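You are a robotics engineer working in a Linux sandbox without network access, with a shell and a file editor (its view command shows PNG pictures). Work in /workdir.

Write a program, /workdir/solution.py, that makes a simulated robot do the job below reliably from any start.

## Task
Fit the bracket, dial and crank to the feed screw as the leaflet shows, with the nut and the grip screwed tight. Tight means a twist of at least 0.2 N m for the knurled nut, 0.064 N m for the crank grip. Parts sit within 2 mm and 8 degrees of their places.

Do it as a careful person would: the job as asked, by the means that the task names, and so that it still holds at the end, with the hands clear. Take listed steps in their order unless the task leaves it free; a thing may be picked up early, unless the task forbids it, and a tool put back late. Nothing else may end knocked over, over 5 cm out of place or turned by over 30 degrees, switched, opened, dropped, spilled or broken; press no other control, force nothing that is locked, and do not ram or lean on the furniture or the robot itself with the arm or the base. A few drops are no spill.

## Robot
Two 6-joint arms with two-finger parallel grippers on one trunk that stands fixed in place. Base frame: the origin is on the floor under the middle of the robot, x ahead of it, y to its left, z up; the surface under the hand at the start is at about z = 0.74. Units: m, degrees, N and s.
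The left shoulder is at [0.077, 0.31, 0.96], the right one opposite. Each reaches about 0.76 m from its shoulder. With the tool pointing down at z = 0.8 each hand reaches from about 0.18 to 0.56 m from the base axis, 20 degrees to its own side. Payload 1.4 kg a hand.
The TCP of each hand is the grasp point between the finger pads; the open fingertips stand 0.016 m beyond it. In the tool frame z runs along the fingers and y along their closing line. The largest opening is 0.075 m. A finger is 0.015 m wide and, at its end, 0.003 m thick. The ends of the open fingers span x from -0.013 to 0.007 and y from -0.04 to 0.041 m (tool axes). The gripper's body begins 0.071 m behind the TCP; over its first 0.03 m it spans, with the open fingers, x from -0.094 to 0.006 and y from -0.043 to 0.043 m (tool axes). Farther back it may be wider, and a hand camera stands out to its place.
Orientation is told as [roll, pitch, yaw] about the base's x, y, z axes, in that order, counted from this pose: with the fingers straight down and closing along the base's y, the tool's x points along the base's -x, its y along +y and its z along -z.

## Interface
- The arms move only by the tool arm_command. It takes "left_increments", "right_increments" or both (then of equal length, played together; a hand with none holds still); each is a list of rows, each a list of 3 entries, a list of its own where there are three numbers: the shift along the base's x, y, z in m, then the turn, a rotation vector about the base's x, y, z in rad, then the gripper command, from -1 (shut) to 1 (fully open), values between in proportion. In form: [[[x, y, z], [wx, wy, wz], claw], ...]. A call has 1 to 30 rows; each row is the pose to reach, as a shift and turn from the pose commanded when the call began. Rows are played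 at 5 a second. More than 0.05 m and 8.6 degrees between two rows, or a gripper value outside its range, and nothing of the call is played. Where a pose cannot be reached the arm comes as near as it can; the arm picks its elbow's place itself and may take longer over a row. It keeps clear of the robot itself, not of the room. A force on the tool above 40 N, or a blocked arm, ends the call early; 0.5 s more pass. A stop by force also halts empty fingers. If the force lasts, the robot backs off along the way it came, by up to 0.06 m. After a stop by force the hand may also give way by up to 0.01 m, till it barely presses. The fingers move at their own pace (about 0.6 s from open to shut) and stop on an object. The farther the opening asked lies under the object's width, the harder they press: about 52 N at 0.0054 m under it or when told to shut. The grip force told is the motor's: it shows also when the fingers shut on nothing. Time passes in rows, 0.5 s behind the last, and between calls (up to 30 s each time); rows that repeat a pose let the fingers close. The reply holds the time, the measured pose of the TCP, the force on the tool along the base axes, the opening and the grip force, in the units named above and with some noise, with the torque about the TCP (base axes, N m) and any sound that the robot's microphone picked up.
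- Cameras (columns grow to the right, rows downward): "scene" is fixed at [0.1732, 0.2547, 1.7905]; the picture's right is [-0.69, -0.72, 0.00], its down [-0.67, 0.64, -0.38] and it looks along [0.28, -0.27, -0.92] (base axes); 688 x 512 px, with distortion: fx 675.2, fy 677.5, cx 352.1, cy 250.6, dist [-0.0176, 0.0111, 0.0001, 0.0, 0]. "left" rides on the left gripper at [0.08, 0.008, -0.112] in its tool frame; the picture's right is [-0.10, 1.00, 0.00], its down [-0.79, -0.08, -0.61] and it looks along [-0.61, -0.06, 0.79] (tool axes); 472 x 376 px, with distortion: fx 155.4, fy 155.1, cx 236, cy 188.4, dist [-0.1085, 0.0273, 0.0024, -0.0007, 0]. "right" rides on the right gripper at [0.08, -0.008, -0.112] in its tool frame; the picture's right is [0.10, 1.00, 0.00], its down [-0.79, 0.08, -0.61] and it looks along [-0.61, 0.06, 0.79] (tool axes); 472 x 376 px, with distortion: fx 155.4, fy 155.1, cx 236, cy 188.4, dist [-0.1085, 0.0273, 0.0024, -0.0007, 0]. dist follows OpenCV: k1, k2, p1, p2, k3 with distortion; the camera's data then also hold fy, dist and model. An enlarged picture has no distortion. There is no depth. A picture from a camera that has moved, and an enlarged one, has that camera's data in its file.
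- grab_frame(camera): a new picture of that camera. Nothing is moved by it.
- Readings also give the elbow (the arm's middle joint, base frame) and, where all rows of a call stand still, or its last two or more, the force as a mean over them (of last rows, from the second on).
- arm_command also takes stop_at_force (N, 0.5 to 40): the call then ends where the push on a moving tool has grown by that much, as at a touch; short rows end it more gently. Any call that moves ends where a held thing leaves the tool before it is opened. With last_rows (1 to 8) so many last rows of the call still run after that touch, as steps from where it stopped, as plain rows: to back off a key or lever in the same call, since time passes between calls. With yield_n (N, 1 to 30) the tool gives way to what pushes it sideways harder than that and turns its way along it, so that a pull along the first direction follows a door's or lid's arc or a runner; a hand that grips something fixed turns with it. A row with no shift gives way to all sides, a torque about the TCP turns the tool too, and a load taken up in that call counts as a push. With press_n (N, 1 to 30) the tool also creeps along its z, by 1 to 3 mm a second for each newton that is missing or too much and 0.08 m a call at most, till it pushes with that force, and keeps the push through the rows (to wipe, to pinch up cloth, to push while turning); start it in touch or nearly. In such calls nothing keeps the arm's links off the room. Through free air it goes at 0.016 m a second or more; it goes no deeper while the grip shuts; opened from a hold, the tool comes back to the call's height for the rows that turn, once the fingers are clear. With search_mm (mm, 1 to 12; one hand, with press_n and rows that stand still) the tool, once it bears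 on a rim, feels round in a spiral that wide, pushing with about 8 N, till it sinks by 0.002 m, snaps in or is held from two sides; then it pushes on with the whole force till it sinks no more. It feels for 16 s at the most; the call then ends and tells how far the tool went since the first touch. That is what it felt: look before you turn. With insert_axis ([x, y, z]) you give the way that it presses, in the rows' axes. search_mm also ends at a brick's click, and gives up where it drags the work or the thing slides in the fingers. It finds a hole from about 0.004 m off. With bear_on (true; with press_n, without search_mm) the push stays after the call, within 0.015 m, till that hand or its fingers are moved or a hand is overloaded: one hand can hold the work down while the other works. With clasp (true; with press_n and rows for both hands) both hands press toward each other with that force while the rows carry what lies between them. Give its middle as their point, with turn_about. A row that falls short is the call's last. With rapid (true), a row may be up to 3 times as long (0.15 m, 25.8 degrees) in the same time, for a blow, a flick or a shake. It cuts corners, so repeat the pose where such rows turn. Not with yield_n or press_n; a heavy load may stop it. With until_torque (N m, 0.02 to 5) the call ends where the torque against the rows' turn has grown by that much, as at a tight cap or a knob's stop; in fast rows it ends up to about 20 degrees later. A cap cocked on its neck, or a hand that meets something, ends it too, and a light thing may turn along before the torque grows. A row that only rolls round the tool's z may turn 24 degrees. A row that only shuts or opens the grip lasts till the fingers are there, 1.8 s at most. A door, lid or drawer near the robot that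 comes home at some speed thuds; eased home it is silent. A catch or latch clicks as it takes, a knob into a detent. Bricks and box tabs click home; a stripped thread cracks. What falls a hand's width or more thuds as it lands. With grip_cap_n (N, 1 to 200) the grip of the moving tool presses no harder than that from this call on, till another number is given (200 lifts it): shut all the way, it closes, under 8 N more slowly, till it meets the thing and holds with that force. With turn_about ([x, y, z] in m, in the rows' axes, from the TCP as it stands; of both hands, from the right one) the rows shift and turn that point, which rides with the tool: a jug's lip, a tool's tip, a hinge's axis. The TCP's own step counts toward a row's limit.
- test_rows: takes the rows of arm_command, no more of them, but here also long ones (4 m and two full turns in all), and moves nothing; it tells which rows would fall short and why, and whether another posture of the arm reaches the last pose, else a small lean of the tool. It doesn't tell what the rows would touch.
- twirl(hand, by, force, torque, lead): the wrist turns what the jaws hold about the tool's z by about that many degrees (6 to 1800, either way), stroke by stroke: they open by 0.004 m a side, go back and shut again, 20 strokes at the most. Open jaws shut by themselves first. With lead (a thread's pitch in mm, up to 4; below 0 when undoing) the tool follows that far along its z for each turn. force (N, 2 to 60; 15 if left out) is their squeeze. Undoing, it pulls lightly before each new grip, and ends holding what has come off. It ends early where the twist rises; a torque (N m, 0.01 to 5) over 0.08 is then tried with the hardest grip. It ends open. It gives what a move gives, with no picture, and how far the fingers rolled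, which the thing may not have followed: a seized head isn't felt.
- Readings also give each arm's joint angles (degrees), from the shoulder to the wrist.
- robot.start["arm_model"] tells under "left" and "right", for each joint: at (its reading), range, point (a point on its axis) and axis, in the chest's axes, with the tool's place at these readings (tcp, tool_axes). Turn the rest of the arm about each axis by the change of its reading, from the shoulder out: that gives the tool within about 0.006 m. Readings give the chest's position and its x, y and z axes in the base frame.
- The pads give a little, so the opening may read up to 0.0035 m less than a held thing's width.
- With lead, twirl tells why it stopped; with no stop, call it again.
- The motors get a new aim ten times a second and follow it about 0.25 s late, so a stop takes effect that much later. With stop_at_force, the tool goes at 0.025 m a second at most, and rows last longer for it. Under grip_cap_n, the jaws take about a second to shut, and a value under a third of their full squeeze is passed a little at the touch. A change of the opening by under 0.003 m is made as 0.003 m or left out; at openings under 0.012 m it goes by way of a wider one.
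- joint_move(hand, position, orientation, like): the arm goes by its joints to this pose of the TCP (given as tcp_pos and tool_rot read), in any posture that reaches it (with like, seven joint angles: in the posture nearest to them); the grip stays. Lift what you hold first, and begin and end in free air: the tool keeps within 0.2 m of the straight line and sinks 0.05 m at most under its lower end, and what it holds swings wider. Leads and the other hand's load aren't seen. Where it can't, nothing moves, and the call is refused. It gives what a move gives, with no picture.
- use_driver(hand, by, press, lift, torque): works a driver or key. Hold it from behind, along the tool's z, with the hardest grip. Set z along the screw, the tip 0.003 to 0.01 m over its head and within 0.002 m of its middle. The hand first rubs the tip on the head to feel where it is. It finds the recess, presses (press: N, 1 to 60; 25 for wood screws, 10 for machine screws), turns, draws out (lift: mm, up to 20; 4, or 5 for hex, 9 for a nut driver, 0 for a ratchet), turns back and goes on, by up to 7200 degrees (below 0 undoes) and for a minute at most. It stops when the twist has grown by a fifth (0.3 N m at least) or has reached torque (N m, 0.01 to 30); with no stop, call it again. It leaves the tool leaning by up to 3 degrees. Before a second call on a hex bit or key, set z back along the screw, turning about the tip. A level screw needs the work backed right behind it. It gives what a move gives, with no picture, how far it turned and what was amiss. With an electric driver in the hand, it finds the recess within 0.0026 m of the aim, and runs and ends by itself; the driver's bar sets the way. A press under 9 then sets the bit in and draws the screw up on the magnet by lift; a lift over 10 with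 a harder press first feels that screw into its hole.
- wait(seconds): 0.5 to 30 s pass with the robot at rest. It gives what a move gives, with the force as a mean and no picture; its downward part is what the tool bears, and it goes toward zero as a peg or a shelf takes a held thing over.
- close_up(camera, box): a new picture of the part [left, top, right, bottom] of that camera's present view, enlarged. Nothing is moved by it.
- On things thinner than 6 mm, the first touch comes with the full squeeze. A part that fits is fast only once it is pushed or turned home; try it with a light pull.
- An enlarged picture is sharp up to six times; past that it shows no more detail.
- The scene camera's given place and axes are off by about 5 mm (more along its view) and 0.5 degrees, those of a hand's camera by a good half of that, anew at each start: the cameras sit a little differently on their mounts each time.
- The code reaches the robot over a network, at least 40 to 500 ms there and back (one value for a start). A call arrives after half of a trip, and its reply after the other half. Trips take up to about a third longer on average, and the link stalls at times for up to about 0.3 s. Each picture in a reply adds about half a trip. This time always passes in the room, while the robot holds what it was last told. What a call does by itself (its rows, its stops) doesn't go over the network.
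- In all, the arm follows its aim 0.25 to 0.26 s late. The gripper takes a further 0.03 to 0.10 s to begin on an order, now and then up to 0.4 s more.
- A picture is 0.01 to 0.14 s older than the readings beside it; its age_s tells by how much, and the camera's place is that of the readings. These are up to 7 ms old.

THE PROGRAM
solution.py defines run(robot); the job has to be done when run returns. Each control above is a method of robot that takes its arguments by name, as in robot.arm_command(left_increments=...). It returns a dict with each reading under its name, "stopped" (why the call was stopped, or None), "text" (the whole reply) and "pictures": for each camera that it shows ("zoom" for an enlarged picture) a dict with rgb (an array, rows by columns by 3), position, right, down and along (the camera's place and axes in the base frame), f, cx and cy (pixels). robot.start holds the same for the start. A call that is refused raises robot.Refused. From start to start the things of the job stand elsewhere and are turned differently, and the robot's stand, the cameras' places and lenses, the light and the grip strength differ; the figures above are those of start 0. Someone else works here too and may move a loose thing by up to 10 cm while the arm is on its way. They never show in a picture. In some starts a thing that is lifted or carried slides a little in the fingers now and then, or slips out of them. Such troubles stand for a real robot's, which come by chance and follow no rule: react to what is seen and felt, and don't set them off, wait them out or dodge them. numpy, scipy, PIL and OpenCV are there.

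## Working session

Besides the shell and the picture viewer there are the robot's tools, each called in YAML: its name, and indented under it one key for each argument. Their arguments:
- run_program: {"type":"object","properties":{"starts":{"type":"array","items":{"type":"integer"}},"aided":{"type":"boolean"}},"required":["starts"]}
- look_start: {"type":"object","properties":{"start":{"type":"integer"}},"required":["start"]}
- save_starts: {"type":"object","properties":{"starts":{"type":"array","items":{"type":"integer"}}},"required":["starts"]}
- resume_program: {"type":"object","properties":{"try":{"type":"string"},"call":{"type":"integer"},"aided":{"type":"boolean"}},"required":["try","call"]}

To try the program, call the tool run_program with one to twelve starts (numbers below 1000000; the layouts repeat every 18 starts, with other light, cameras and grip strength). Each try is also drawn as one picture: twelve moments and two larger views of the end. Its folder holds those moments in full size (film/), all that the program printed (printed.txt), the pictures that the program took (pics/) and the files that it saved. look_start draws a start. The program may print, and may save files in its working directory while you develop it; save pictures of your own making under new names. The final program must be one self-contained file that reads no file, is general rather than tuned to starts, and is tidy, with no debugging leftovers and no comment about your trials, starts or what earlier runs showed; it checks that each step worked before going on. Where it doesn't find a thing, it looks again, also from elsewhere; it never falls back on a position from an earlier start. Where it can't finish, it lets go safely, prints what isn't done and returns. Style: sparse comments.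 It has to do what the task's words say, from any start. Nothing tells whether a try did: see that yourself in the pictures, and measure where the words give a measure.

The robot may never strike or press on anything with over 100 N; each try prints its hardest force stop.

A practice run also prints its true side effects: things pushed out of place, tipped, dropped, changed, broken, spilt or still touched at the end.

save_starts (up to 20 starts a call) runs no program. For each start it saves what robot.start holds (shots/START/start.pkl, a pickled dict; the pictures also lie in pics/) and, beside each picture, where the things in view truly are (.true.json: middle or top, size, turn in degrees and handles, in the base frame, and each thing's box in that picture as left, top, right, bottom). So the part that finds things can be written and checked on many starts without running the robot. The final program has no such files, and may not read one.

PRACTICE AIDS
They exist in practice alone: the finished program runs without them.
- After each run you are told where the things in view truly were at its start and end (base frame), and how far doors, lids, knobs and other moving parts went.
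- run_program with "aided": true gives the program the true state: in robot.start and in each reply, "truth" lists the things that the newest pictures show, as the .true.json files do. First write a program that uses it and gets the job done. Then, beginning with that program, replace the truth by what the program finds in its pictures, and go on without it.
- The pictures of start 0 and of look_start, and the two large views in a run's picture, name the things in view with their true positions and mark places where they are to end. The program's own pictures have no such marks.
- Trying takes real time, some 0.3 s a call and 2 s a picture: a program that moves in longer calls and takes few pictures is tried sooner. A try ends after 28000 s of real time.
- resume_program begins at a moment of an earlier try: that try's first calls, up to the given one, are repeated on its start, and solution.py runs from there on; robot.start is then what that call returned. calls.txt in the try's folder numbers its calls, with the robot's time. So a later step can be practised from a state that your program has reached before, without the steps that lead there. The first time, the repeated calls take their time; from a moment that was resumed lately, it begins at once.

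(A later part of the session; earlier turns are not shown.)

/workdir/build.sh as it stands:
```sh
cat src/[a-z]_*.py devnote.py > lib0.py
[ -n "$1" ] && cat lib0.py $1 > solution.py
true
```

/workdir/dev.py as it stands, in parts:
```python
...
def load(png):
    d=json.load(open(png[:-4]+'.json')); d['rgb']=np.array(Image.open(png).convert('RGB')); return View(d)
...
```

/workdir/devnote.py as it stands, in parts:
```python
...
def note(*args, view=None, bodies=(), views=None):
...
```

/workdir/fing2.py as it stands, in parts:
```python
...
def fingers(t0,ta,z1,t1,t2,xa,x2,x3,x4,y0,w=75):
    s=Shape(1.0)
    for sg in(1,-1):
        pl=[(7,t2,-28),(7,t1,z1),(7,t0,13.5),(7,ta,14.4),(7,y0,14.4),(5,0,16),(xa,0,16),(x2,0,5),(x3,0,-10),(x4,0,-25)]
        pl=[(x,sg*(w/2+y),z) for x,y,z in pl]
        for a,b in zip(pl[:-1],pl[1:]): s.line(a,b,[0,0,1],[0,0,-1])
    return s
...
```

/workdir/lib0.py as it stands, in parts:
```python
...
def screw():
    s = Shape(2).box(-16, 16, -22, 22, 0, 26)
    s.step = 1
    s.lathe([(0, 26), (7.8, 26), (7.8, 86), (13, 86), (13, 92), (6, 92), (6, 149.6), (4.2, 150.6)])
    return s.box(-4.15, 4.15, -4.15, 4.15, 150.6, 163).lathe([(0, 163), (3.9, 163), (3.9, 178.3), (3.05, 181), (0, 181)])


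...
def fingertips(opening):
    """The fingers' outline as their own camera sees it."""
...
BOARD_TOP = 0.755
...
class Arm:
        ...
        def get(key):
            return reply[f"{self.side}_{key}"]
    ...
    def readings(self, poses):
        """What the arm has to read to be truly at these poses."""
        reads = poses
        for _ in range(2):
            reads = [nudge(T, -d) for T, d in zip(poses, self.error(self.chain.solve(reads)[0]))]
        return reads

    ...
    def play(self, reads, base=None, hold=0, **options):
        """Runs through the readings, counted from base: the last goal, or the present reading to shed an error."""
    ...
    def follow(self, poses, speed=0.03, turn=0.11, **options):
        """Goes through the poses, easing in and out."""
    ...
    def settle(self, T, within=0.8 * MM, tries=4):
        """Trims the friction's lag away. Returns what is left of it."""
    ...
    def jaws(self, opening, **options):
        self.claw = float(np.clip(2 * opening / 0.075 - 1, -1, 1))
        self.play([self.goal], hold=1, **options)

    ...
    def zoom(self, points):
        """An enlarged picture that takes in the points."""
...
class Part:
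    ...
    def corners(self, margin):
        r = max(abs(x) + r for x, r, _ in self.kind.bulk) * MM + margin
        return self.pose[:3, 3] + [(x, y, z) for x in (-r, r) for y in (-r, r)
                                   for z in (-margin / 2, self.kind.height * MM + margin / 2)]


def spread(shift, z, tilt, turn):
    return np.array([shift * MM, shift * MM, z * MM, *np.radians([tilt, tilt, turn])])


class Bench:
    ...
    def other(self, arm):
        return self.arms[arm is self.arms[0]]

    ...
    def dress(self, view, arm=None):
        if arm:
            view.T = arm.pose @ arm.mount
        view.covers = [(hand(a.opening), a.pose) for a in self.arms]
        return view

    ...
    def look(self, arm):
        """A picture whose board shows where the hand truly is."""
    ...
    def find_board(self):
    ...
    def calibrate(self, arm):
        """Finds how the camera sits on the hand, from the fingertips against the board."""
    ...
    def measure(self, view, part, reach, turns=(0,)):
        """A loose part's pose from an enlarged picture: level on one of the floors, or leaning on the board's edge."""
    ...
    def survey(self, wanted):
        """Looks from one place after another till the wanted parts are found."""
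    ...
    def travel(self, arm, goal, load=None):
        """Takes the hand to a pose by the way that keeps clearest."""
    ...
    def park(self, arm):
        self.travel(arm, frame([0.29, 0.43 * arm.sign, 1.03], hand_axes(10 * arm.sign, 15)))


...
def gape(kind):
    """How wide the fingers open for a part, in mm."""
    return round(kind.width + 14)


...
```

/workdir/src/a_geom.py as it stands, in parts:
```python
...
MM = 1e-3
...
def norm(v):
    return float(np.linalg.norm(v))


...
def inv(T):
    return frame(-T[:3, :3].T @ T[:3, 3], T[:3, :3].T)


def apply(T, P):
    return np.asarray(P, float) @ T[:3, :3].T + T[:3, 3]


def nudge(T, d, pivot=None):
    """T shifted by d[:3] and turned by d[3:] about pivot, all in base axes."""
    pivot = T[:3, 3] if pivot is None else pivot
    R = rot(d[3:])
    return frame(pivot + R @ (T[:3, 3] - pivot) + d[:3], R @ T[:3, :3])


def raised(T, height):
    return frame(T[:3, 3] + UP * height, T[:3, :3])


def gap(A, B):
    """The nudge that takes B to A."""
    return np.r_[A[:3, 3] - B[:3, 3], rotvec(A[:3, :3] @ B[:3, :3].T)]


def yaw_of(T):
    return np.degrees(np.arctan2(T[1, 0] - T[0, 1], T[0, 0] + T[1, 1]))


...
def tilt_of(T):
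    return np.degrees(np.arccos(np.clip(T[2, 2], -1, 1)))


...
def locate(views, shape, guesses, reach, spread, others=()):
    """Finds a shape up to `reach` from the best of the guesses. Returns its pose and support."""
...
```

```bash
cd /workdir && cat src/e_scan.py src/f_bench.py
```

```text
def tints(rgb):
    r, g, b = np.moveaxis(np.log(rgb + 8), -1, 0)
    return np.stack([r - g, b - g, g], -1)


def likeness(rgb, tint, kind):
    return np.exp(-0.5 * (((tints(rgb) - tint - kind.colour) / [0.1, 0.12, 0.3]) ** 2).sum(-1))


def flatten(view, base, xs, ys, z):
    """The picture laid on a level grid of the frame `base`, and where it shows that plane."""
    P = apply(base, np.stack(np.broadcast_arrays(xs[None], ys[:, None], z), -1))
    coarse = P[::4, ::4]
    seen = view.clear(coarse.reshape(-1, 3)).reshape(coarse.shape[:2])
    seen = cv2.resize(seen.astype(np.float32), P.shape[1::-1])
    return view.sample(view.project(P)), seen


def board_tint(view, base):
    img, seen = flatten(view, base, np.arange(-0.17, 0.1, 0.005), np.arange(-0.35, 0.35, 0.005), 0)
    return np.median(tints(img[seen > 0.9]), axis=0) if (seen > 0.9).sum() > 50 else None


def peaks(score, count, apart):
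    score = score.copy()
    for _ in range(count):
        y, x = np.unravel_index(score.argmax(), score.shape)
        yield score[y, x], x, y
        cv2.circle(score, (int(x), int(y)), int(apart), -9.0, -1)


def scan(view, base, kind, count=4, step=1.25 * MM):
    """The likeliest places for a part on and round the board, as (score, pose)."""
    x0, y0, _ = apply(inv(base), view.eye)
    xs, ys = np.arange(x0 - 0.12, x0 + 0.42, step), np.arange(y0 - 0.3, y0 + 0.3, step)
    top = (kind.height + 3) * MM
    img, seen = flatten(view, base, xs, ys, top)
    tint = board_tint(view, base)
    if tint is None:
        return []
    alike = likeness(img, tint, kind).astype(np.float32) * seen
    span = np.hypot(*np.mgrid[-20:21, -20:21]) * step / MM
    face = ((span >= kind.face[0]) & (span <= kind.face[1])).astype(np.float32)
    colour = cv2.filter2D(alike, -1, face / face.sum())
    field = edge_field(img, 0.7) * seen[..., None]
    P, tangent, _ = kind.shape.contour(UP)
    upper = P[:, 2] > (kind.height - (7 if kind is GRIP else 1.2)) * MM
    turns = np.arange(0, 360, 6) if kind is CRANK else [0]
    edges = np.array([correlate(field, *stencil(P[upper] @ rot_z(turn)[:2].T / step + 0.5,
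                                                np.cross(tangent[upper], UP) @ rot_z(turn)[:2].T),
                                np.zeros(2, int), np.array([len(xs), len(ys)]) - 1) for turn in turns])
    score = (edges.max(0) + 0.1) * (colour + 0.15)
    return [(s, base @ frame([xs[x], ys[y], 3 * MM], rot_z(turns[edges[:, y, x].argmax()])))
            for s, x, y in peaks(score, count, 15 * MM / step)]


def guess_board(views, step=0.008):
    """Where a board-sized patch of light wood stands out most."""
    xs, ys = np.arange(0, 1.0, step), np.arange(-0.8, 0.8, step)
    total = 0
    for view in views:
        img, seen = flatten(view, np.eye(4), xs, ys, BOARD_TOP)
        red, blue, light = np.moveaxis(tints(img), -1, 0)
        wood = np.clip(light - 4.4, 0, 0.8) * (red - blue > 0.22) * (red > 0)
        total = total + (wood - 0.3) * seen
    grid = np.stack(np.meshgrid(*[np.arange(-60, 61) * step] * 2), -1)
    found = []
    for yaw in range(-30, 31, 5):
        x, y = np.moveaxis(grid @ rot_z(yaw)[:2, :2], -1, 0)
        out = np.maximum(np.abs(x + 0.035) - 0.14, np.abs(y) - 0.36)
        score = cv2.filter2D(total, -1, (out < 0) * 2.0 - (out < 0.04), borderType=cv2.BORDER_CONSTANT)
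        best, i, j = next(peaks(score, 1, 1))
        found.append((best, frame([xs[i], ys[j], BOARD_TOP], rot_z(yaw))))
    return max(found, key=lambda f: f[0])[1]


@dataclass(eq=False)
class Part:
    kind: Kind
    seat: float             # height of its foot over the board once fitted
    pose: np.ndarray = None
    fitted: bool = False

    @property
    def body(self):
        return self.kind.shape, self.pose

    def corners(self, margin):
        r = max(abs(x) + r for x, r, _ in self.kind.bulk) * MM + margin
        return self.pose[:3, 3] + [(x, y, z) for x in (-r, r) for y in (-r, r)
                                   for z in (-margin / 2, self.kind.height * MM + margin / 2)]


def spread(shift, z, tilt, turn):
    return np.array([shift * MM, shift * MM, z * MM, *np.radians([tilt, tilt, turn])])


class Bench:
    """What is known of the board and the parts, and the looking and moving that keep it up to date."""

    # Middle, half sides, corner radius, foot and top of what stands fixed, in mm from the screw's foot.
    FIXTURES = np.array([(0, 0, 900, 900, 0, -900, -15), (-35, 0, 140, 360, 0, -900, 0), (0, 0, 27, 33, 0, 0, 26),
                         (230, 0, 95, 300, 0, -900, 260), (0, -270, 14, 14, 0, 0, 14), (0, -165, 20, 24, 0, 0, 7),
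                         (-115, 110, 0, 0, 7, 0, 16), (-115, 170, 0, 0, 7, 0, 16), (-105, 250, 0, 0, 11, 0, 10),
                         (-5, 250, 0, 0, 6, 0, 12), (-115, -110, 0, 0, 12, 0, 11), (-115, -175, 0, 0, 6, 0, 11),
                         (-115, -240, 0, 0, 4, 0, 10)]) * MM
    SPINDLE = np.array([(0, 0, 0, 0, 13, 0, 92), (0, 0, 0, 0, 7, 0, 181)]) * MM
    TRUNK = np.array([(0, 0, 185, 395, 0, 815, 872), (60, 300, 0, 0, 55, 860, 1000), (60, -300, 0, 0, 55, 860, 1000)]) * MM

    def __init__(self, robot):
        self.robot = robot
        self.arms = [Arm(robot, "left"), Arm(robot, "right")]
        self.base = None
        self.tint = {}
        self.parts = [Part(kind, seat * MM) for kind, seat in STEPS]

    def other(self, arm):
        return self.arms[arm is self.arms[0]]

    # Seeing

    def landmarks(self):
        return [(BOARD, self.base), (SCREW, self.base)]

    def bodies(self, but=None):
        return [p.body for p in self.parts if p.pose is not None and p is not but]

    def dress(self, view, arm=None):
        if arm:
            view.T = arm.pose @ arm.mount
        view.covers = [(hand(a.opening), a.pose) for a in self.arms]
        return view

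    def match_board(self, view, pivot, doubt, base):
        """The move that lays the board on the picture, its covariance and support."""
        marks, rest = [(BOARD, base), (SCREW, base)], self.bodies()
        starts = [np.eye(4)]
        if np.trace(doubt[3:, 3:]) > 0.014 ** 2:
            starts += seek(view, marks, pivot, doubt, rest, 2)
        found = []
        for start in starts:
            move, cov, support = fit([view], [(s, start @ T) for s, T in marks], pivot, 9 * doubt,
                                     [(s, start @ T) for s, T in rest], 9, spread(1.5, 1.5, 0.4, 0.4), 0.7)
            found.append((move @ start, 3 * cov + np.diag(spread(0.15, 0.15, 0.04, 0.04) ** 2), support))
        return max(found, key=lambda f: f[2])

    def look(self, arm):
        """A picture whose board shows where the hand truly is."""
        view = self.dress(arm.picture())
        pose = arm.pose
        for wider in (0, 1):
            doubt = arm.doubt() + wider * np.diag(spread(4, 4, 1.2, 1.2) ** 2)
            move, cov, support = self.match_board(view, pose[:3, 3], doubt, self.base)
            note("look", arm.side, support, gap(inv(move) @ pose, pose), view=view, bodies=[(s, move @ T) for s, T in self.landmarks()])
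            if support > 0.45:
                arm.learn(inv(move) @ pose, cov)
                break
        return self.dress(view, arm)

    def find_board(self):
        for x, y, pitch in [(0.34, 0.2, 10), (0.36, 0.14, 25), (0.3, 0.3, 0)]:
            for arm in self.arms:
                arm.follow([raised(arm.pose, max(0, 1.03 - arm.pose[2, 3])),
                            frame([x, y * arm.sign, 1.04], hand_axes(-10 * arm.sign, pitch))], hold=2)
            views = [self.dress(arm.picture()) for arm in self.arms]
            guess = guess_board(views)
            found = [self.match_board(v, a.read[:3, 3], a.doubt() + np.diag(spread(12, 0, 0, 2) ** 2), guess)
                     for a, v in zip(self.arms, views)]
            note("board", guess[:2, 3], [f[2] for f in found])
            if min(f[2] for f in found) < 0.5:
                continue
            tools = [inv(move @ guess) @ arm.read for arm, (move, _, _) in zip(self.arms, found)]
            read, local = (np.array([complex(*T[:2, 3]) for T in poses]) for poses in ([a.read for a in self.arms], tools))
            turn = np.angle((read[0] - read[1]) / (local[0] - local[1]))
            at = (read - local * np.exp(1j * turn)).mean()
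            self.base = frame([at.real, at.imag, BOARD_TOP], rot(UP * turn))
            for arm, tool, (_, cov, _) in zip(self.arms, tools, found):
                arm.learn(self.base @ tool, cov)
            return
        raise Trouble("the board with the feed screw wasn't found")

    def calibrate(self, arm):
        """Finds how the camera sits on the hand, from the fingertips against the board."""
        shape = fingertips(arm.opening)
        for x, y in [(-0.09, 0.2), (-0.12, 0.14), (-0.06, 0.26)]:
            self.travel(arm, self.stance(arm, x, y * arm.sign, 0.12))
            self.look(arm)
            tips = [shape.edges[shape.edges[:, 0, 1] * side > 0, 0] for side in (1, -1)]
            views = [arm.zoom(apply(arm.pose, P[P[:, 2] > -0.005])) for P in tips]
            for v in views:
                v.T = arm.camera
            T, support = locate(views, shape, [np.eye(4)], 0.009, spread(2.5, 3.5, 0.25, 0.25))
            note("mount", arm.side, support, gap(T, np.eye(4)), view=views[0], bodies=[(shape, T)])
            if support > 0.6:
                arm.remount(inv(T) @ arm.camera)
                return
        raise Trouble(f"the {arm.side} fingertips weren't seen")

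    def stance(self, arm, x, y, z):
        """The steepest pose for looking down from about this place over the board."""
        at = apply(self.base, [x, y, z])
        inward = unit((arm.chain.root - at) * [1, 1, 0])
        poses = [frame(at + inward * back, hand_axes(0, pitch))
                 for back in np.arange(0, 0.3, 0.03) for pitch in (5, 15)]
        return poses[np.argmax(arm.room(poses) > 4)]

    def off_board(self, point):
        """How far outside the board's edge a point lies, and the way out."""
        x, y, _ = apply(inv(self.base), point)
        far, way = max([(-0.175 - x, (-1, 0)), (x - 0.105, (1, 0)), (y - 0.36, (0, 1)), (-0.36 - y, (0, -1))])
        return far, self.base[:3, :2] @ way

    def measure(self, view, part, reach, turns=(0,)):
        """A loose part's pose from an enlarged picture: level on one of the floors, or leaning on the board's edge."""
        kind, others = part.kind, self.landmarks() + self.bodies(part)
        top = apply(part.pose, UP * kind.height * MM)
        turn, radius = 8 if kind.period else 0, kind.width / 2 * MM

        def along(z, R):
            at = view.eye + (top - view.eye) * (BOARD_TOP + (z + kind.height) * MM - view.eye[2]) / (top - view.eye)[2]
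            return [frame(at, R @ rot_z(yaw_of(part.pose) + t)) @ frame(-UP * kind.height * MM) for t in turns]

        found = []
        for z in (-15, 0, 4 if kind is GRIP else 7):
            guesses = along(z, np.eye(3))
            far = self.off_board(guesses[0][:3, 3])[0]
            if far > 0 if z < 0 else far < 0.006:
                found.append(locate([view], kind.shape, guesses, reach, spread(8, 0.5, 0.2, turn), others))
        far, way = self.off_board(top)
        if -0.012 < far < 2 * radius + 0.01:
            for lean in (np.arange(12, 40, 12) if len(turns) > 1 or reach > 0.012 else [None]):
                guesses = along(-5, rot(np.cross(UP, way) * np.radians(lean))) if lean else [part.pose]
                T, support = locate([view], kind.shape, guesses, reach, spread(3, 3, 8, turn), others)
                found.append((T, support - 0.05))
        T, support = max(found, key=lambda f: f[1], default=(part.pose, 0))
        note("measure", kind.name, [f[1] for f in found], apply(inv(self.base), T[:3, 3]), tilt_of(T), yaw_of(T), view=view, bodies=[(kind.shape, T)])
        return T, support

    def spot(self, arm):
        """Looks for the parts whose places aren't known, from where the arm is."""
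        view = self.look(arm)
        missing = {p.kind for p in self.parts if p.pose is None}
        hints = [(score * (0.6 if kind in (GRIP, CRANK) else 1), kind, T) for kind in KINDS if kind in missing
                 for score, T in scan(view, self.base, kind) if score > 0.27]
        for score, kind, T in sorted(hints, key=lambda h: -h[0]):
            part = next((p for p in self.parts if p.kind is kind and p.pose is None), None)
            ray = apply(T, UP * kind.height * MM) - view.eye
            floor = view.eye + ray * (BOARD_TOP + MM - view.eye[2]) / ray[2]
            x = apply(inv(self.base), T[:3, 3])[0]
            if part is None or not -0.26 < x < 0.135 or not view.clear(floor[None], self.landmarks() + self.bodies())[0]:
                continue
            part.pose = T
            zoom = self.dress(arm.zoom(part.corners(0.02)))
            turns = np.arange(0, kind.period, 15 if kind is BRACKET else 180) if kind.period else [0]
            part.pose, support = self.measure(zoom, part, 0.018, turns)
            a = np.arange(24) * np.pi / 12
            face = apply(part.pose, np.c_[np.cos(a), np.sin(a), 0 * a] * np.mean(kind.face) * MM + UP * kind.height * MM)
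            colour = likeness(view.sample(view.project(face)), board_tint(view, self.base), kind).mean()
            note("spot", kind.name, score, support, colour)
            if support < 0.66 or colour < 0.1:
                part.pose = None

    def survey(self, wanted):
        """Looks from one place after another till the wanted parts are found."""
        for x, y, z in [(-0.11, 0.2, 0.19), (-0.13, 0.06, 0.24), (-0.05, 0.33, 0.17), (-0.2, 0.2, 0.19),
                        (-0.02, 0.16, 0.15), (-0.15, 0.42, 0.19)]:
            for arm in self.arms:
                if all(p.pose is not None for p in wanted):
                    return
                self.park(self.other(arm))
                self.travel(arm, self.stance(arm, x, y * arm.sign, z))
                self.spot(arm)

    # Keeping clear

    def obstacles(self, but=()):
        back = inv(self.base)
        rows = [(*apply(back @ p.pose, [x * MM, 0, 0])[:2], 0, 0, r * MM,
                 p.pose[2, 3] - BOARD_TOP, apply(back @ p.pose, [x * MM, 0, top * MM])[2] + r * MM * norm(p.pose[2, :2]))
                for p in self.parts if p.pose is not None and p not in but for x, r, top in p.kind.bulk]
        rows += [(*apply(back, [x, y, 0])[:2], a, b, r, z0 - BOARD_TOP, z1 - BOARD_TOP)
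                 for x, y, a, b, r, z0, z1 in self.TRUNK]
        return np.r_[rows, self.FIXTURES]

    @staticmethod
    def distances(P, blocks):
        x, y, z = (P[..., i, None] for i in range(3))
        cx, cy, a, b, r, z0, z1 = blocks.T
        side = np.hypot(np.maximum(np.abs(x - cx) - a, 0), np.maximum(np.abs(y - cy) - b, 0)) - r
        over = np.maximum(z - z1, z0 - z)
        return (np.hypot(np.maximum(side, 0), np.maximum(over, 0)) + np.minimum(np.maximum(side, over), 0)).min(-1)

    def clearance(self, poses, balls, blocks):
        T = inv(self.base) @ np.array(poses)
        P = balls[:, :3] @ T[:, :3, :3].transpose(0, 2, 1) + T[:, None, :3, 3]
        return (self.distances(P, blocks) - balls[:, 3]).min(1)

    def hand_blocks(self, T, opening):
        balls = hand_balls(opening)
        balls = balls[balls[:, 3] > 0.004]
        P, r = apply(inv(self.base) @ T, balls[:, :3]), balls[:, 3]
        return np.c_[P[:, :2], 0 * r, 0 * r, r, P[:, 2] - r, P[:, 2] + r]

    def travel(self, arm, goal, load=None):
        """Takes the hand to a pose by the way that keeps clearest."""
        start = arm.pose
        if norm(gap(goal, start) * [1, 1, 1, 0.1, 0.1, 0.1]) < 0.008:
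            return
        balls, other = hand_balls(arm.opening), self.other(arm)
        if load:
            points = apply(arm.held, load.kind.shape.edges[::9, 0])
            balls = np.r_[balls, np.c_[points, np.full(len(points), 0.003)]]
        blocks = np.r_[self.obstacles([load]), self.SPINDLE, self.hand_blocks(other.pose, other.opening)]
        ends = self.clearance([start, goal], balls, blocks)
        best = None
        for back, high in [(None, 0), *((b, h) for b in (0, 0.05, 0.11) for h in (0.88, 0.94, 1.0, 1.05))]:
            vias = [] if back is None else [
                nudge(T, np.r_[unit(arm.chain.root - T[:3, 3])[:2] * back, max(0, high - T[2, 3]), 0, 0, 0])
                for T in (start, goal)]
            q, room = arm.chain.solve([start, *vias, goal])
            if vias and room[1:-1].min() < min(3, room[0], room[-1]) - 0.5:
                continue
            q = np.concatenate([np.linspace(a, b, int(np.abs(b - a).max() / 0.05) + 2)[1:] for a, b in zip(q, q[1:])])
            path = arm.chain.forward(q)[0]
            way = np.cumsum(np.linalg.norm(np.diff(np.r_[[start], path][:, :3, 3], axis=0), axis=1))
            wanted = np.minimum(0.025, np.minimum(ends[0] + 0.3 * way, ends[1] + 0.3 * (way[-1] - way)))
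            merit = min(0, (self.clearance(path, balls, blocks) - wanted).min() + 0.002) - 0.005 * way[-1]
            if best is None or merit > best[0]:
                best = merit, path
            if merit >= -0.005 * way[-1]:
                break
        note("travel", arm.side, goal[:3, 3], best[0], ends)
        stopped = arm.follow([*best[1][:-1], goal], hold=2)
        if stopped:
            raise Trouble(f"the {arm.side} arm was stopped on its way: {stopped}")

    def park(self, arm):
        self.travel(arm, frame([0.29, 0.43 * arm.sign, 1.03], hand_axes(10 * arm.sign, 15)))
```

```bash
cd /workdir && cat src/g_plan.py devnote.py e7.py dev.py t10.py
```

```text
def grasp(kind, yaw, pitch):
    """The tool in a part's frame, with the fingers' lowest corner just beyond the part's axis."""
    R = hand_axes(yaw, pitch)
    corner = rot_z(yaw) @ [(4 if kind.height > 24 else 1) * MM, 0, kind.hold * MM]
    if kind is CRANK:
        corner[0] += 16.5 * MM
    return frame(corner - R @ FINGER_CORNER, R)


@dataclass
class Plan:
    merit: float
    arm: Arm
    grasp: np.ndarray
    target: np.ndarray      # where the part is to go


class Planner(Bench):
    """Chooses hand, lean and heading by reach and room."""

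    def ease(self, arm, poses, lift, opening, blocks):
        """How well the hand can be at each pose and lifted above it; 0 is just enough, 10 is plenty."""
        both = [*poses, *(raised(T, lift) for T in poses)]
        room = arm.room(both) - 3
        clear = self.clearance(both, hand_balls(opening), blocks)
        return np.minimum(np.minimum(room * 0.8, 10), np.where(clear < 0, clear / MM, 4 + clear / MM)).reshape(2, -1).min(0)

    def pick_ease(self, arm, part, pose, grasps):
        poses = [pose @ G for G in grasps]
        aside = np.array([abs(wrap(heading_of(T) - bearing(T[:3, 3] - arm.chain.root))) for T in poses])
        ease = self.ease(arm, poses, 0.035, gape(part.kind), np.r_[self.obstacles([part]), self.SPINDLE])
        return ease * (1 - aside / 600)

    def seat(self, part, yaw=0):
        at = [0, -THROW, part.seat] if part.kind is GRIP else [0, 0, part.seat]
        return self.base @ frame(at, rot_z(yaw))

    def entry(self, part):
        """The height over the board at which a part's foot meets what it goes on."""
        return 0.162 if part.kind is GRIP else 0.181

    def plan(self, part, pose):
        """The best way to take the part from that pose straight to the screw."""
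        kind = part.kind
        headings = np.arange(-120, 121, 10)
        blocks = self.obstacles([p for p in self.parts if p.fitted or p is part])
        best = Plan(-np.inf, None, None, None)
        for arm in self.arms:
            for pitch in (45, 40, 52):
                yaws = np.array([0, 180]) if kind is CRANK else headings - yaw_of(pose)
                picks = self.pick_ease(arm, part, pose, [grasp(kind, yaw, pitch) for yaw in yaws])
                for i in np.argsort(-picks)[:len(yaws) if kind is BRACKET else 2 if kind is CRANK else 1]:
                    if picks[i] < max(0, best.merit - 2):
                        break
                    G = grasp(kind, yaws[i], pitch)
                    turns = np.array([90, -90]) if kind is BRACKET else headings - yaws[i]
                    targets = [self.seat(part, turn) for turn in turns]
                    places = self.ease(arm, [T @ G for T in targets], self.entry(part) + 0.02 - part.seat,
                                       gape(kind), blocks)
                    aside = np.abs(wrap(turns + yaws[i] + 35 * arm.sign))
                    merit = np.minimum(places, picks[i]) + 0.1 * (places + picks[i]) - 0.01 * aside - 0.05 * abs(pitch - 45)
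                    if kind is CRANK:
                        merit = np.where(places > 0, merit - 0.06 * np.abs(wrap(turns + 90)) + 6, merit)
                    j = merit.argmax()
                    if places[j] >= 0 and merit[j] > best.merit:
                        best = Plan(merit[j], arm, G, targets[j])
        return best if best.arm else None

    def plan_ferry(self, part):
        """A way to set the part down on a free patch of the board from where it can go on."""
        kind = part.kind
        blocks = np.r_[self.obstacles([part]), self.SPINDLE]
        standing = blocks[blocks[:, 6] > MM]
        spots = np.array([(x, y, 0.004) for x in np.arange(-0.13, 0.07, 0.035) for y in np.arange(-0.3, 0.31, 0.035)])
        size = max(abs(x) + r for x, r, _ in kind.bulk) * MM
        spots = spots[self.distances(spots, standing) > size + 0.012] * [1, 1, 0]
        picks = []
        for arm in self.arms:
            options = [(yaw, pitch) for pitch in (0, 15, 30, 45) for yaw in range(0, 360, 180 if kind is CRANK else 15)]
            grasps = [grasp(kind, *o) for o in options]
            ease = self.pick_ease(arm, part, part.pose, grasps)
            picks += [(ease[i], arm, options[i][0], grasps[i]) for i in np.argsort(-ease)[:3] if ease[i] >= 0]
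        middle = min(self.arms, key=lambda a: norm(a.chain.root - self.base[:3, 3])).chain.root
        spots = sorted(apply(self.base, spots), key=lambda p: abs(norm((p - middle)[:2]) - 0.42) + 0.5 * norm(p - part.pose[:3, 3]))
        best = None
        for spot in spots[:30]:
            for ease, arm, yaw, G in sorted(picks, key=lambda p: -p[0])[:3]:
                targets = [frame(spot, rot_z(heading - yaw)) for heading in range(-100, 101, 20)]
                puts = self.pick_ease(arm, part, np.eye(4), [T @ G for T in targets])
                for i in np.argsort(-puts)[:6 if kind.period else 1]:
                    if puts[i] < 2 or best and min(puts[i], ease + 3) <= best.merit:
                        break
                    onward = self.plan(part, targets[i])
                    if onward and (not best or min(puts[i], ease + 3, onward.merit) > best.merit):
                        best = Plan(min(puts[i], ease + 3, onward.merit), arm, G, targets[i])
                    if best and best.merit >= min(6, ease + 3):
                        return best
        return best


def gape(kind):
    """How wide the fingers open for a part, in mm."""
    return round(kind.width + 14)


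import pickle, os, time
_count = [0]
def _fmt(a):
    if isinstance(a, (float, np.floating)): return f"{a:.3f}" if abs(a) < 10 else f"{a:.1f}"
    if isinstance(a, np.ndarray) and a.shape == (6,): return "[" + " ".join(f"{x:.1f}" for x in np.r_[a[:3] * 1e3, np.degrees(a[3:])]) + "]"
    if isinstance(a, np.ndarray) and a.ndim == 1: return "[" + " ".join(f"{x * 1e3:.1f}" for x in a) + "]"
    if isinstance(a, (list, tuple)): return "(" + " ".join(map(_fmt, a)) + ")"
    return str(a)
_log = open("notes.txt", "w") if "runs" in os.getcwd() else None
def note(*args, view=None, bodies=(), views=None):
    tags = []
    for v in (views or ([view] if view is not None else [])):
        _count[0] += 1
        im = cv2.resize(v.rgb, None, fx=1.5, fy=1.5, interpolation=cv2.INTER_CUBIC)
        for s, T in bodies:
            for x, y in v.project(v.contour(s, T, bodies)[0]) * 1.5 - .5:
                cv2.circle(im, (int(round(x * 16)), int(round(y * 16))), 11, (0, 255, 0), -1, cv2.LINE_AA, 4)
        if _log:
            os.makedirs("dbg", exist_ok=True)
            cv2.imwrite(f"dbg/{_count[0]:03d}.jpg", im[::-1, ::-1, ::-1])
        tags.append(f"#{_count[0]}")
    print(f"{time.process_time():.0f}s", *map(_fmt, args), *tags, file=_log, flush=True)
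def run(robot):
    b=Bench(robot)
    b.find_board();note('base',b.base[:3,3],yaw_of(b.base))
    for a in b.arms:
        b.park(b.other(a));b.calibrate(a)
    b.survey(b.parts)
    for p in b.parts: note(p.kind.name,None if p.pose is None else (apply(inv(b.base),p.pose[:3,3]),yaw_of(p.pose),tilt_of(p.pose)))
import sys,json,pickle,glob,os
sys.path.insert(0,'/workdir/src')
from lib0 import *
from PIL import Image
from mont import mont
np.set_printoptions(precision=2,suppress=True,linewidth=160)
def load(png):
    d=json.load(open(png[:-4]+'.json')); d['rgb']=np.array(Image.open(png).convert('RGB')); return View(d)
def draw(v,bodies,scale=2,crop=None,col=(0,255,0),im=None,occl=None):
    if im is None: im=cv2.resize(v.rgb,None,fx=scale,fy=scale,interpolation=cv2.INTER_CUBIC)
    for s,T in bodies:
        P,t,rim=v.contour(s,T,bodies if occl is None else occl)
        for (x,y),r in zip(v.project(P)*scale-.5,rim):
            cv2.circle(im,(int(round(x*16)),int(round(y*16))),10,col if r else (0,200,255),-1,cv2.LINE_AA,4)
    if crop: im=im[int(crop[1]*scale):int(crop[3]*scale),int(crop[0]*scale):int(crop[2]*scale)]
    return im
from dev import *
from t8 import names
import time
SS={}
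for ks,v in {(0,4):(.48,-.085),(1,):(.48,.115),(2,6,7,13):(.53,-.035),(3,11):(.53,-.085),(5,):(.58,.015),(8,17):(.48,.015),(9,):(.53,.115),(10,):(.58,-.085),(12,):(.48,-.035),(14,):(.48,.065),(15,):(.53,.015),(16,):(.53,.065)}.items():
    for k in ks: SS[k]=v
class Rb: pass
def bench(s,cls=Planner):
    rb=Rb();rb.start=pickle.load(open(f'shots/{s}/start.pkl','rb'));b=cls(rb);tr={}
    for f in glob.glob('shots/*/pics/*.true.json'):
        if int(f.split('/')[1])%18==s%18:
            for t in json.load(open(f))['things']: tr[t['name'],round(t['centre'][1],2)]=t
    tr=list(tr.values());
    b.base=frame([*SS[s%18],.755])
    hold={RACE:[(-.115,.11,.007),(-.115,.17,.007)],FIBRE:[(-.115,-.11,.007)],WASHER:[(-.115,-.175,.007)],CRANK:[(0,-.1485,.007)],GRIP:[(0,-.27,.004)]}
    for p in b.parts:
        if p.kind in hold: p.pose=b.base@frame(hold[p.kind].pop(0),rot_z(-90));continue
        ts=[t for t in tr if names.get(t['name']) is p.kind]
        if not ts: print('no',p.kind.name);continue
        t=ts[0];R=rot([0,-np.radians(t['tilt']),0])@rot_z(t['yaw']);p.pose=frame(t['centre'],R)@frame([0,0,-p.kind.height/2e3])
    return b
def txt(pl,pose):
    hd=lambda T:np.degrees(np.arctan2(T[1,1],T[0,1]))-90
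    return f"{pl.arm.side[0]}{pl.merit:.0f} p{np.degrees(np.arccos(-pl.grasp[2,2])):.0f} {wrap(hd(pose@pl.grasp)):.0f}>{wrap(hd(pl.target@pl.grasp)):.0f}"
if __name__=='__main__':
  for s in map(int,sys.argv[1:]) if sys.argv[1:] else range(18):
    b=bench(s);t0=time.time();out=[]
    for p in b.parts:
        if p.pose is None: continue
        pl=b.plan(p,p.pose);o=p.kind.name[:2].upper()+' '
        if not pl or pl.merit<1:
            f=b.plan_ferry(p)
            if f: o+='{'+txt(f,p.pose)+'}';p.pose=f.target;pl=b.plan(p,p.pose)
        out.append(o+(txt(pl,p.pose) if pl else 'NONE'));p.pose=b.seat(p,-90);p.fitted=True
    print(s,'|'.join(out),f'{time.time()-t0:.0f}s',flush=True)
```

```bash
cd /workdir && ls runs/ && ls start0/pics && cat t8.py | head -20 && ls shots/1/pics && cat shots/1/pics/000_scene.true.json | head -c 3000
```

```text
001_start0
003_start13
003_start17
003_start6
005_start12
006_start0
007_start0
008_start12
008_start14
008_start15
008_start17
008_start26
008_start8
009_start0
009_start26
010_start18
010_start19
010_start23
010_start27
010_start28
010_start30
010_start34
010_start35
011_start0
012_start28
012_start35
000_left.json
000_left.png
000_right.json
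000_right.png
000_scene.json
000_scene.png
from dev import *
names={'thrust race':RACE,'fibre washer':FIBRE,'black washer':WASHER,'graduated dial':DIAL,'dial hub':HUB,'knurled nut':NUT,'screw bracket':BRACKET,'crank arm':CRANK,'crank grip':GRIP}
def tpose(t):
    k=names[t['name']];T=frame([*t['centre'][:2],t['centre'][2]-k.height/2e3],rot_z(t['yaw']))
    return T@frame([-.0137,0,0]) if k is CRANK else T
if __name__=='__main__':
  data=[]
  for f in sorted(glob.glob('runs/010*/log.pkl')):
    st,log=pickle.load(open(f,'rb'));tr={}
    for e in log:
        for t in e['truth']: tr[t['name'],tuple(t['centre'])]=t
    O=frame([*[t for t in tr.values() if t['name']=='feed screw'][0]['centre'][:2],.755])
    for e in log[1:]:
        v=View(e['pic']);tool=e['read'];mount=inv(tool)@v.T;best=None
        for i in range(8):
            v.T=nudge(tool,np.r_[0,0,-.006,np.random.randn(3)*.03])@mount
            for sp in(1,.3):
                v.covers=[(hand(75),v.T@inv(mount))]
                M,C,sup=fit([v],[(BOARD,O),(SCREW,O)],tool[:3,3],[.01]*3+[.08]*3,search=np.r_[[.004]*3,[.03]*3]*sp,rounds=9,floor=.7)
                v.T=inv(M)@v.T
000_left.json
000_left.png
000_left.true.json
000_right.json
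000_right.png
000_right.true.json
000_scene.json
000_scene.png
000_scene.true.json
{"time_s": 0.0, "things": [{"name": "thrust race", "centre": [0.365, 0.225, 0.766], "size": [0.026, 0.026, 0.009], "yaw": -90.0, "tilt": 0, "foot_top_z": [0.762, 0.771], "box": [345, 283, 364, 303]}, {"name": "thrust race", "centre": [0.365, 0.285, 0.766], "size": [0.026, 0.026, 0.009], "yaw": -90.0, "tilt": 0, "foot_top_z": [0.762, 0.771], "box": [323, 316, 343, 336]}, {"name": "screw bracket", "centre": [0.513, 0.219, 0.765], "size": [0.077, 0.046, 0.02], "yaw": 124.0, "tilt": 0, "foot_top_z": [0.755, 0.775], "box": [247, 232, 280, 277]}, {"name": "dial hub", "centre": [0.477, 0.41, 0.768], "size": [0.038, 0.038, 0.026], "yaw": 99.0, "tilt": 0, "foot_top_z": [0.755, 0.781], "box": [190, 353, 222, 385]}, {"name": "graduated dial", "centre": [0.399, 0.424, 0.764], "size": [0.05, 0.05, 0.018], "yaw": -19.0, "tilt": 0, "foot_top_z": [0.755, 0.773], "box": [230, 382, 274, 426]}, {"name": "fibre washer", "centre": [0.365, 0.005, 0.764], "size": [0.034, 0.034, 0.004], "yaw": -90.0, "tilt": 0, "foot_top_z": [0.762, 0.766], "box": [413, 181, 432, 199]}, {"name": "crank arm", "centre": [0.48, -0.048, 0.768], "size": [0.079, 0.024, 0.012], "yaw": -90.0, "tilt": 0, "foot_top_z": [0.762, 0.774]}, {"name": "black washer", "centre": [0.365, -0.06, 0.764], "size": [0.022, 0.022, 0.004], "yaw": -90.0, "tilt": 0, "foot_top_z": [0.762, 0.766], "box": [430, 163, 442, 169]}, {"name": "knurled nut", "centre": [0.269, -0.056, 0.747], "size": [0.026, 0.026, 0.015], "yaw": 57.0, "tilt": 180, "foot_top_z": [0.74, 0.755]}, {"name": "crank grip", "centre": [0.48, -0.155, 0.788], "size": [0.018, 0.018, 0.058], "yaw": -90.0, "tilt": 0, "foot_top_z": [0.759, 0.817], "box": [392, 81, 403, 109]}, {"name": "feed screw",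 "centre": [0.48, 0.115, 0.845], "size": [0.044, 0.032, 0.181], "yaw": -90.0, "tilt": 0, "foot_top_z": [0.755, 0.936], "box": [313, 180, 327, 200]}, {"name": "feed screw board", "centre": [0.445, 0.115, 0.758], "size": [0.72, 0.28, 0.037], "yaw": -90.0, "tilt": 0, "foot_top_z": [0.74, 0.777], "box": [105, 78, 510, 483]}]}
```

View /workdir/start0/pics/000_scene.png

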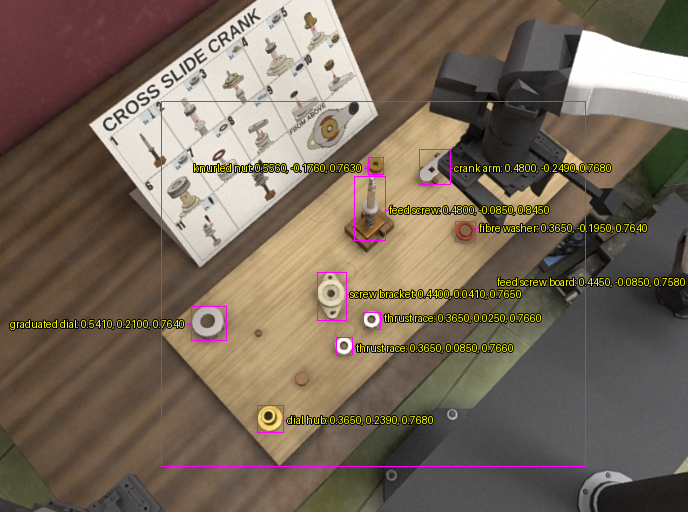

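```bash
cd /workdir && cat >> devnote.py <<'EOF'


class Counted:
    def __init__(self, robot, n=0):
        self._r, self.n, self.start, self.Refused, self.truth, self.t = robot, n, robot.start, robot.Refused, {}, 0
    def __getattr__(self, name):
        f = getattr(self._r, name)
        def call(**kw):
            self.n += 1
            r = f(**kw)
            self.last = r
            self.t = r.get("time", self.t)
            if r.get("truth"):
                self.truth = r["truth"]
            if r.get("stopped"): note("STOPPED", self.n, r["stopped"])
            for line in r.get("text", "").splitlines():
                if "sound" in line.lower() or "heard" in line.lower(): note("SOUND", self.n, line[:200])
            return r
        return call
def _names():
    return {id(v): k for k, v in globals().items() if isinstance(v, (type, Kind, Shape)) and not k.startswith("_") and getattr(v, "__module__", __name__) == __name__}
def checkpoint(job, name):
    names = _names()
    class P(pickle.Pickler):
        def persistent_id(self, o):
            return "robot" if o is job.robot else names.get(id(o))
    with open(f"state_{name}.pkl", "wb") as f:
        pickle.dump(job.robot.n, f); P(f).dump(job)
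    note("CHECKPOINT", name, "call", job.robot.n, "t", job.robot.t)
def restore(robot, path):
    class U(pickle.Unpickler):
        def persistent_load(self, k):
            return rb if k == "robot" else globals()[k]
    with open(path, "rb") as f:
        n = pickle.load(f); rb = Counted(robot, n) if robot else None
        return U(f).load()
def truth(job, word):
    th = job.robot.truth
    th = th.get("things", []) if isinstance(th, dict) else th
    scr = [t for t in th if t["name"] == "feed screw board"]
    o = np.array([scr[0]["centre"][0] + .035, scr[0]["centre"][1], .755]) if scr else np.zeros(3)
    for t in th:
        if word in t["name"]:
            note("   TRUE", t["name"], np.array(t["centre"]) - o, "foot/top", np.array(t["foot_top_z"]) - .755, "tilt", t["tilt"], "yaw", t["yaw"])
EOF
cat > src/h_work.py <<'EOF'


class Fitter(Planner):
    """Takes the parts and sets them on the screw."""

    def glide(self, arm, goal, step=0.006, give=0.005):
        """Goes straight up or down to a pose, trimming the sideways lag. Returns how far short it was held up."""
        aim = arm.readings([goal])[0]
        start = arm.read
        drop = aim[2, 3] - start[2, 3]
        count = int(abs(drop) / step) + 1
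        command = start
        for k in range(1, count + 3):
            want = nudge(aim, np.r_[0, 0, -drop * (1 - min(k / count, 1)), 0, 0, 0])
            miss = gap(want, arm.read)
            if k > count and norm(miss[:3]) < 0.7 * MM:
                break
            if k == 1:
                arm.play([want], arm.read, hold=1)
                command = want
            else:
                move = miss * [0.6, 0.6, 0, 0.5, 0.5, 0.5]
                move[2] = drop / count if k <= count else 0.6 * miss[2]
                arm.play([nudge(arm.goal, move)], hold=1)
            lag = gap(want, arm.read)
            note("  glide", arm.pose[2, 3] - BOARD_TOP, lag, arm.force / 1e3)
            if -lag[2] > give:
                break
        return arm.read[2, 3] - aim[2, 3]

    def in_hand(self, arm, part, shift=2.5, tilt=4):
        """Measures how the part sits between the fingers."""
        part.pose = arm.pose @ arm.held
        view = self.dress(arm.zoom(part.corners(0.008)), arm)
        pose, support = locate([view], part.kind.shape, [part.pose], 0.006, spread(shift, shift, tilt, tilt if part.kind.period else 0))
        note("in hand", support, gap(pose, part.pose), view=view, bodies=[(part.kind.shape, pose), (fingertips(arm.opening), arm.pose)])
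        if support > 0.5:
            part.pose, arm.held = pose, inv(arm.pose) @ pose
        return support > 0.5

    def take(self, part, plan):
        arm, kind = plan.arm, part.kind
        self.park(self.other(arm))
        arm.jaws(gape(kind) * MM)
        self.travel(arm, raised(part.pose @ plan.grasp, 0.035))
        self.look(arm)
        before = part.pose
        part.pose, support = self.measure(self.dress(arm.zoom(part.corners(0.015)), arm), part, 0.012)
        note("moved", gap(part.pose, before))
        goal = part.pose @ plan.grasp
        arm.settle(raised(goal, 0.03), 1.5 * MM)
        self.glide(arm, goal, 0.01)
        arm.held = inv(arm.pose) @ part.pose
        self.in_hand(arm, part)
        arm.jaws(0, grip_cap_n=25)
        note("width", arm.width * 1e3, self.robot.last[arm.side + "_grasp_force"])
        self.in_hand(arm, part)
        arm.follow([raised(arm.pose, 0.03)], 0.01)
        self.in_hand(arm, part)
        note("grasp miss", gap(arm.held, inv(plan.grasp)))
EOF
cat > e8.py <<'EOF'
def run(robot):
    b=Fitter(Counted(robot))
    b.find_board();note('base',b.base[:3,3],yaw_of(b.base))
    for a in b.arms:
        b.park(b.other(a));b.calibrate(a)
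    b.survey(b.parts)
    for p in b.parts: note(p.kind.name,None if p.pose is None else (apply(inv(b.base),p.pose[:3,3]),yaw_of(p.pose),tilt_of(p.pose)))
    checkpoint(b,'survey')
    p=b.parts[0]
    plan=b.plan(p,p.pose)
    b.take(p,plan)
    truth(b,'race')
    b.plan_now=plan
    checkpoint(b,'held')
EOF
sh build.sh e8.py && python -c "import solution"
```

```text
(no output)
```

run_program:
  starts: [18]
  aided: true

```text
start 18: the program ran to its end; ended at 94 s after 66 calls; force stops 0; side effects: crank race is still touched; picture: runs/013_start18/film.png
truly, at the start (base frame, m): thrust race middle [0.365, 0.025, 0.766], turned -90.0 degrees; thrust race middle [0.365, 0.085, 0.766], turned -90.0 degrees; screw bracket middle [0.44, 0.041, 0.765], turned 139.0 degrees; dial hub middle [0.365, 0.239, 0.768], turned -8.0 degrees; graduated dial middle [0.541, 0.21, 0.764], turned -85.0 degrees; fibre washer middle [0.365, -0.195, 0.764], turned -90.0 degrees; crank arm middle [0.48, -0.249, 0.768], turned -90.0 degrees; black washer middle [0.365, -0.26, 0.764], turned -90.0 degrees; knurled nut middle [0.556, -0.176, 0.763], turned -171.0 degrees; crank grip middle [0.48, -0.355, 0.788], turned -90.0 degrees; feed screw middle [0.48, -0.085, 0.845], turned -90.0 degrees; feed screw board middle [0.445, -0.085, 0.758], turned -90.0 degrees
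truly, at the end (base frame, m): thrust race middle [0.365, 0.024, 0.793], turned -90.0 degrees; thrust race middle [0.365, 0.085, 0.766], turned -90.0 degrees; screw bracket middle [0.44, 0.041, 0.765], turned 139.0 degrees; dial hub middle [0.365, 0.239, 0.768], turned -8.0 degrees; graduated dial middle [0.541, 0.21, 0.764], turned -85.0 degrees; fibre washer middle [0.365, -0.195, 0.764], turned -90.0 degrees; crank arm middle [0.48, -0.249, 0.768], turned -90.0 degrees; black washer middle [0.365, -0.26, 0.764], turned -90.0 degrees; knurled nut middle [0.556, -0.176, 0.763], turned -171.0 degrees; crank grip middle [0.48, -0.355, 0.788], turned -90.0 degrees; feed screw board middle [0.445, -0.085, 0.758], turned -90.0 degrees; feed screw middle [0.48, -0.085, 0.845], turned -90.0 degrees; leaflet middle [0.728, -0.051, 0.873], turned -90.0 degrees
```

```bash
cd /workdir && cat runs/013_start18/notes.txt | cut -c1-170 && tail -12 runs/013_start18/calls.txt | cut -c1-200
```

```text
1s board [480.0 -88.0] (0.666 0.684)
1s base [479.1 -79.9 755.0] 0.907
1s travel right [290.0 -430.0 1030.0] -0.001 [170.0 140.7]
1s travel left [385.9 118.6 875.0] -0.001 [174.9 89.1]
1s look left 0.570 [2.1 3.0 0.4 0.2 -0.0 0.1] #1
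1s mount left 0.989 [5.1 1.2 -8.7 0.0 -0.1 0.1] #2
1s travel left [290.0 430.0 1030.0] -0.002 [98.1 140.7]
1s travel right [392.2 -281.3 875.0] -0.001 [139.0 94.9]
1s look right 0.642 [3.0 0.8 1.0 0.4 0.3 0.0] #3
1s mount right 0.903 [-1.0 1.7 -5.5 0.1 -0.1 -0.1] #4
1s travel right [290.0 -430.0 1030.0] -0.001 [102.8 140.7]
1s travel left [365.9 118.3 945.0] -0.002 [141.8 144.1]
1s look left 0.597 [0.4 0.9 -1.1 -0.2 -0.1 0.0] #5
3s measure thrust race (0.751 0.799) [-115.1 110.4 7.0] 0.020 0.907 #6
3s spot thrust race 0.804 0.799 0.869
4s measure thrust race (0.734 0.810) [-115.1 170.4 7.0] 0.012 0.907 #7
4s spot thrust race 0.754 0.810 0.837
4s measure bracket (0.787 0.543) [-40.2 126.6 -0.3] 0.085 140.5 #8
4s spot bracket 0.712 0.787 0.939
4s measure hub (0.866 0.629) [-115.3 324.7 0.0] 0.062 0.907 #9
4s spot hub 0.646 0.866 0.839
4s measure black washer (0.466) [-244.5 -7.3 -15.0] 0.003 0.907 #10
4s spot black washer 0.351 0.466 0.725
4s measure black washer (0.444) [-244.6 -22.7 -15.0] 0.001 0.907 #11
4s spot black washer 0.345 0.444 0.866
4s measure black washer (0.391) [-252.3 -63.7 -15.0] 0.007 0.907 #12
4s spot black washer 0.339 0.391 0.861
4s measure grip (0.342) [-238.9 30.1 -15.0] 0.015 0.907 #13
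4s spot grip 0.305 0.342 0.592
4s measure black washer (0.443) [-256.1 -78.8 -15.0] 0.001 0.907 #14
4s spot black washer 0.289 0.443 0.870
4s measure grip (0.429) [-246.6 -29.1 -15.0] 0.010 0.907 #15
4s spot grip 0.173 0.429 0.464
4s travel left [290.0 430.0 1030.0] -0.002 [143.1 140.7]
4s travel right [372.2 -281.7 945.0] -0.001 [139.9 145.7]
4s look right 0.626 [1.0 0.2 0.7 -0.1 0.1 -0.1] #16
6s measure black washer (0.744 0.744) [-112.5 -173.4 0.0] 0.006 0.907 #17
6s spot black washer 0.718 0.744 0.614
6s measure fibre washer (0.650 0.867) [-114.8 -109.3 6.9] 0.006 0.907 #18
6s spot fibre washer 0.702 0.867 0.776
6s measure nut (0.893 0.790) [76.2 -90.9 0.0] 0.016 0.907 #19
6s spot nut 0.433 0.893 0.766
6s measure crank (0.748 0.982) [0.3 -149.5 7.0] 0.046 -89.1 #20
6s spot crank 0.429 0.982 0.941
6s measure grip (0.281 0.259 0.310 0.311) [110.8 -141.7 12.8] 39.9 0.725 #21
6s spot grip 0.298 0.311 0.246
6s travel right [290.0 -430.0 1030.0] -0.001 [147.0 140.7]
6s travel left [348.1 -22.0 995.0] -0.003 [142.0 123.7]
6s look left 0.607 [1.2 -1.9 -0.6 0.3 -0.1 0.1] #22
7s measure grip (0.430) [-243.5 -141.0 -15.0] 0.015 0.907 #23
7s spot grip 0.265 0.430 0.744
7s measure grip (0.364) [-242.3 -78.2 -15.0] 0.008 0.907 #24
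7s spot grip 0.229 0.364 0.532
7s measure grip (0.325 0.358) [30.4 268.7 4.1] 0.006 0.907 #25
7s spot grip 0.169 0.358 0.124
7s travel left [290.0 430.0 1030.0] -0.003 [125.4 140.7]
7s travel right [350.0 -142.0 995.0] -0.002 [139.3 111.7]
7s look right 0.676 [-1.0 0.3 -1.1 -0.2 -0.2 0.0] #26
7s measure grip (0.333) [163.0 -133.5 -15.0] 0.008 0.907 #27
7s spot grip 0.311 0.333 0.662
7s measure grip (0.729 0.763) [-0.5 -269.4 3.9] 0.027 0.907 #28
7s spot grip 0.273 0.763 0.525
7s travel right [290.0 -430.0 1030.0] -0.002 [113.7 140.7]
7s travel left [423.8 249.2 925.0] -0.001 [140.6 92.0]
7s look left 0.559 [-1.0 1.2 -1.0 -0.3 -0.1 -0.1] #29
8s measure dial (0.834 0.566) [61.0 294.6 0.0] 0.057 0.907 #30
8s spot dial 0.363 0.834 0.495
8s thrust race ([-115.1 110.4 7.0] 0.907 0.020)
8s bracket ([-40.2 126.6 -0.3] 140.5 0.085)
8s thrust race ([-115.1 170.4 7.0] 0.907 0.012)
8s hub ([-115.3 324.7 0.0] 0.907 0.062)
8s dial ([61.0 294.6 0.0] 0.907 0.057)
8s fibre washer ([-114.8 -109.3 6.9] 0.907 0.006)
8s crank ([0.3 -149.5 7.0] -89.1 0.046)
8s black washer ([-112.5 -173.4 0.0] 0.907 0.006)
8s nut ([76.2 -90.9 0.0] 0.907 0.016)
8s grip ([-0.5 -269.4 3.9] 0.907 0.027)
8s CHECKPOINT survey call 50 t 74.5
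8s travel left [358.1 32.1 814.4] -0.001 [94.3 29.4]
8s look left 0.589 [0.4 -0.2 -2.3 0.0 0.0 0.3] #31
8s measure thrust race (0.494 0.868) [-114.6 108.5 6.0] 0.122 0.907 #32
8s moved [0.5 -1.9 -1.0 0.1 0.1 -0.0]
8s   glide 0.048 [-0.3 0.1 -1.6 0.1 0.2 -0.1] [-0.2 1.9 2.0]
8s   glide 0.041 [-0.4 0.5 -2.2 0.1 0.2 -0.1] [-0.4 0.2 2.8]
8s   glide 0.033 [0.8 0.2 -1.6 0.1 0.2 -0.0] [0.7 0.4 3.2]
8s   glide 0.025 [-0.5 -0.1 -1.2 -0.1 0.1 -0.2] [-1.1 0.8 1.9]
8s   glide 0.024 [-0.2 0.2 -0.7 -0.1 0.1 -0.1] [-1.7 1.4 2.7]
8s   glide 0.023 [-0.8 -0.1 0.6 -0.1 0.1 -0.2] [-1.4 1.2 2.6]
8s in hand 0.798 [0.8 1.2 -0.6 0.1 0.0 -0.0] #33
8s width 24.7 22.8
8s in hand 0.812 [-2.3 0.6 -1.7 -0.2 0.7 0.0] #34
8s in hand 0.854 [0.1 -0.7 -0.5 -0.3 0.1 0.0] #35
8s grasp miss [2.5 -0.0 -0.4 0.8 0.1 -0.6]
8s    TRUE thrust race [-115.0 109.0 39.0] foot/top [34.0 43.0] tilt 0 yaw -90.0
8s    TRUE thrust race [-115.0 170.0 11.0] foot/top [7.0 16.0] tilt 0 yaw -90.0
8s CHECKPOINT held call 66 t 93.4
55 82.4 s arm_command
56 83.5 s arm_command
57 84.6 s arm_command
58 85.6 s arm_command
59 86.7 s arm_command
60 87.8 s arm_command
61 88.8 s arm_command
62 89.0 s close_up
63 91.0 s arm_command
64 91.2 s close_up
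65 93.4 s arm_command
66 93.6 s close_up
```

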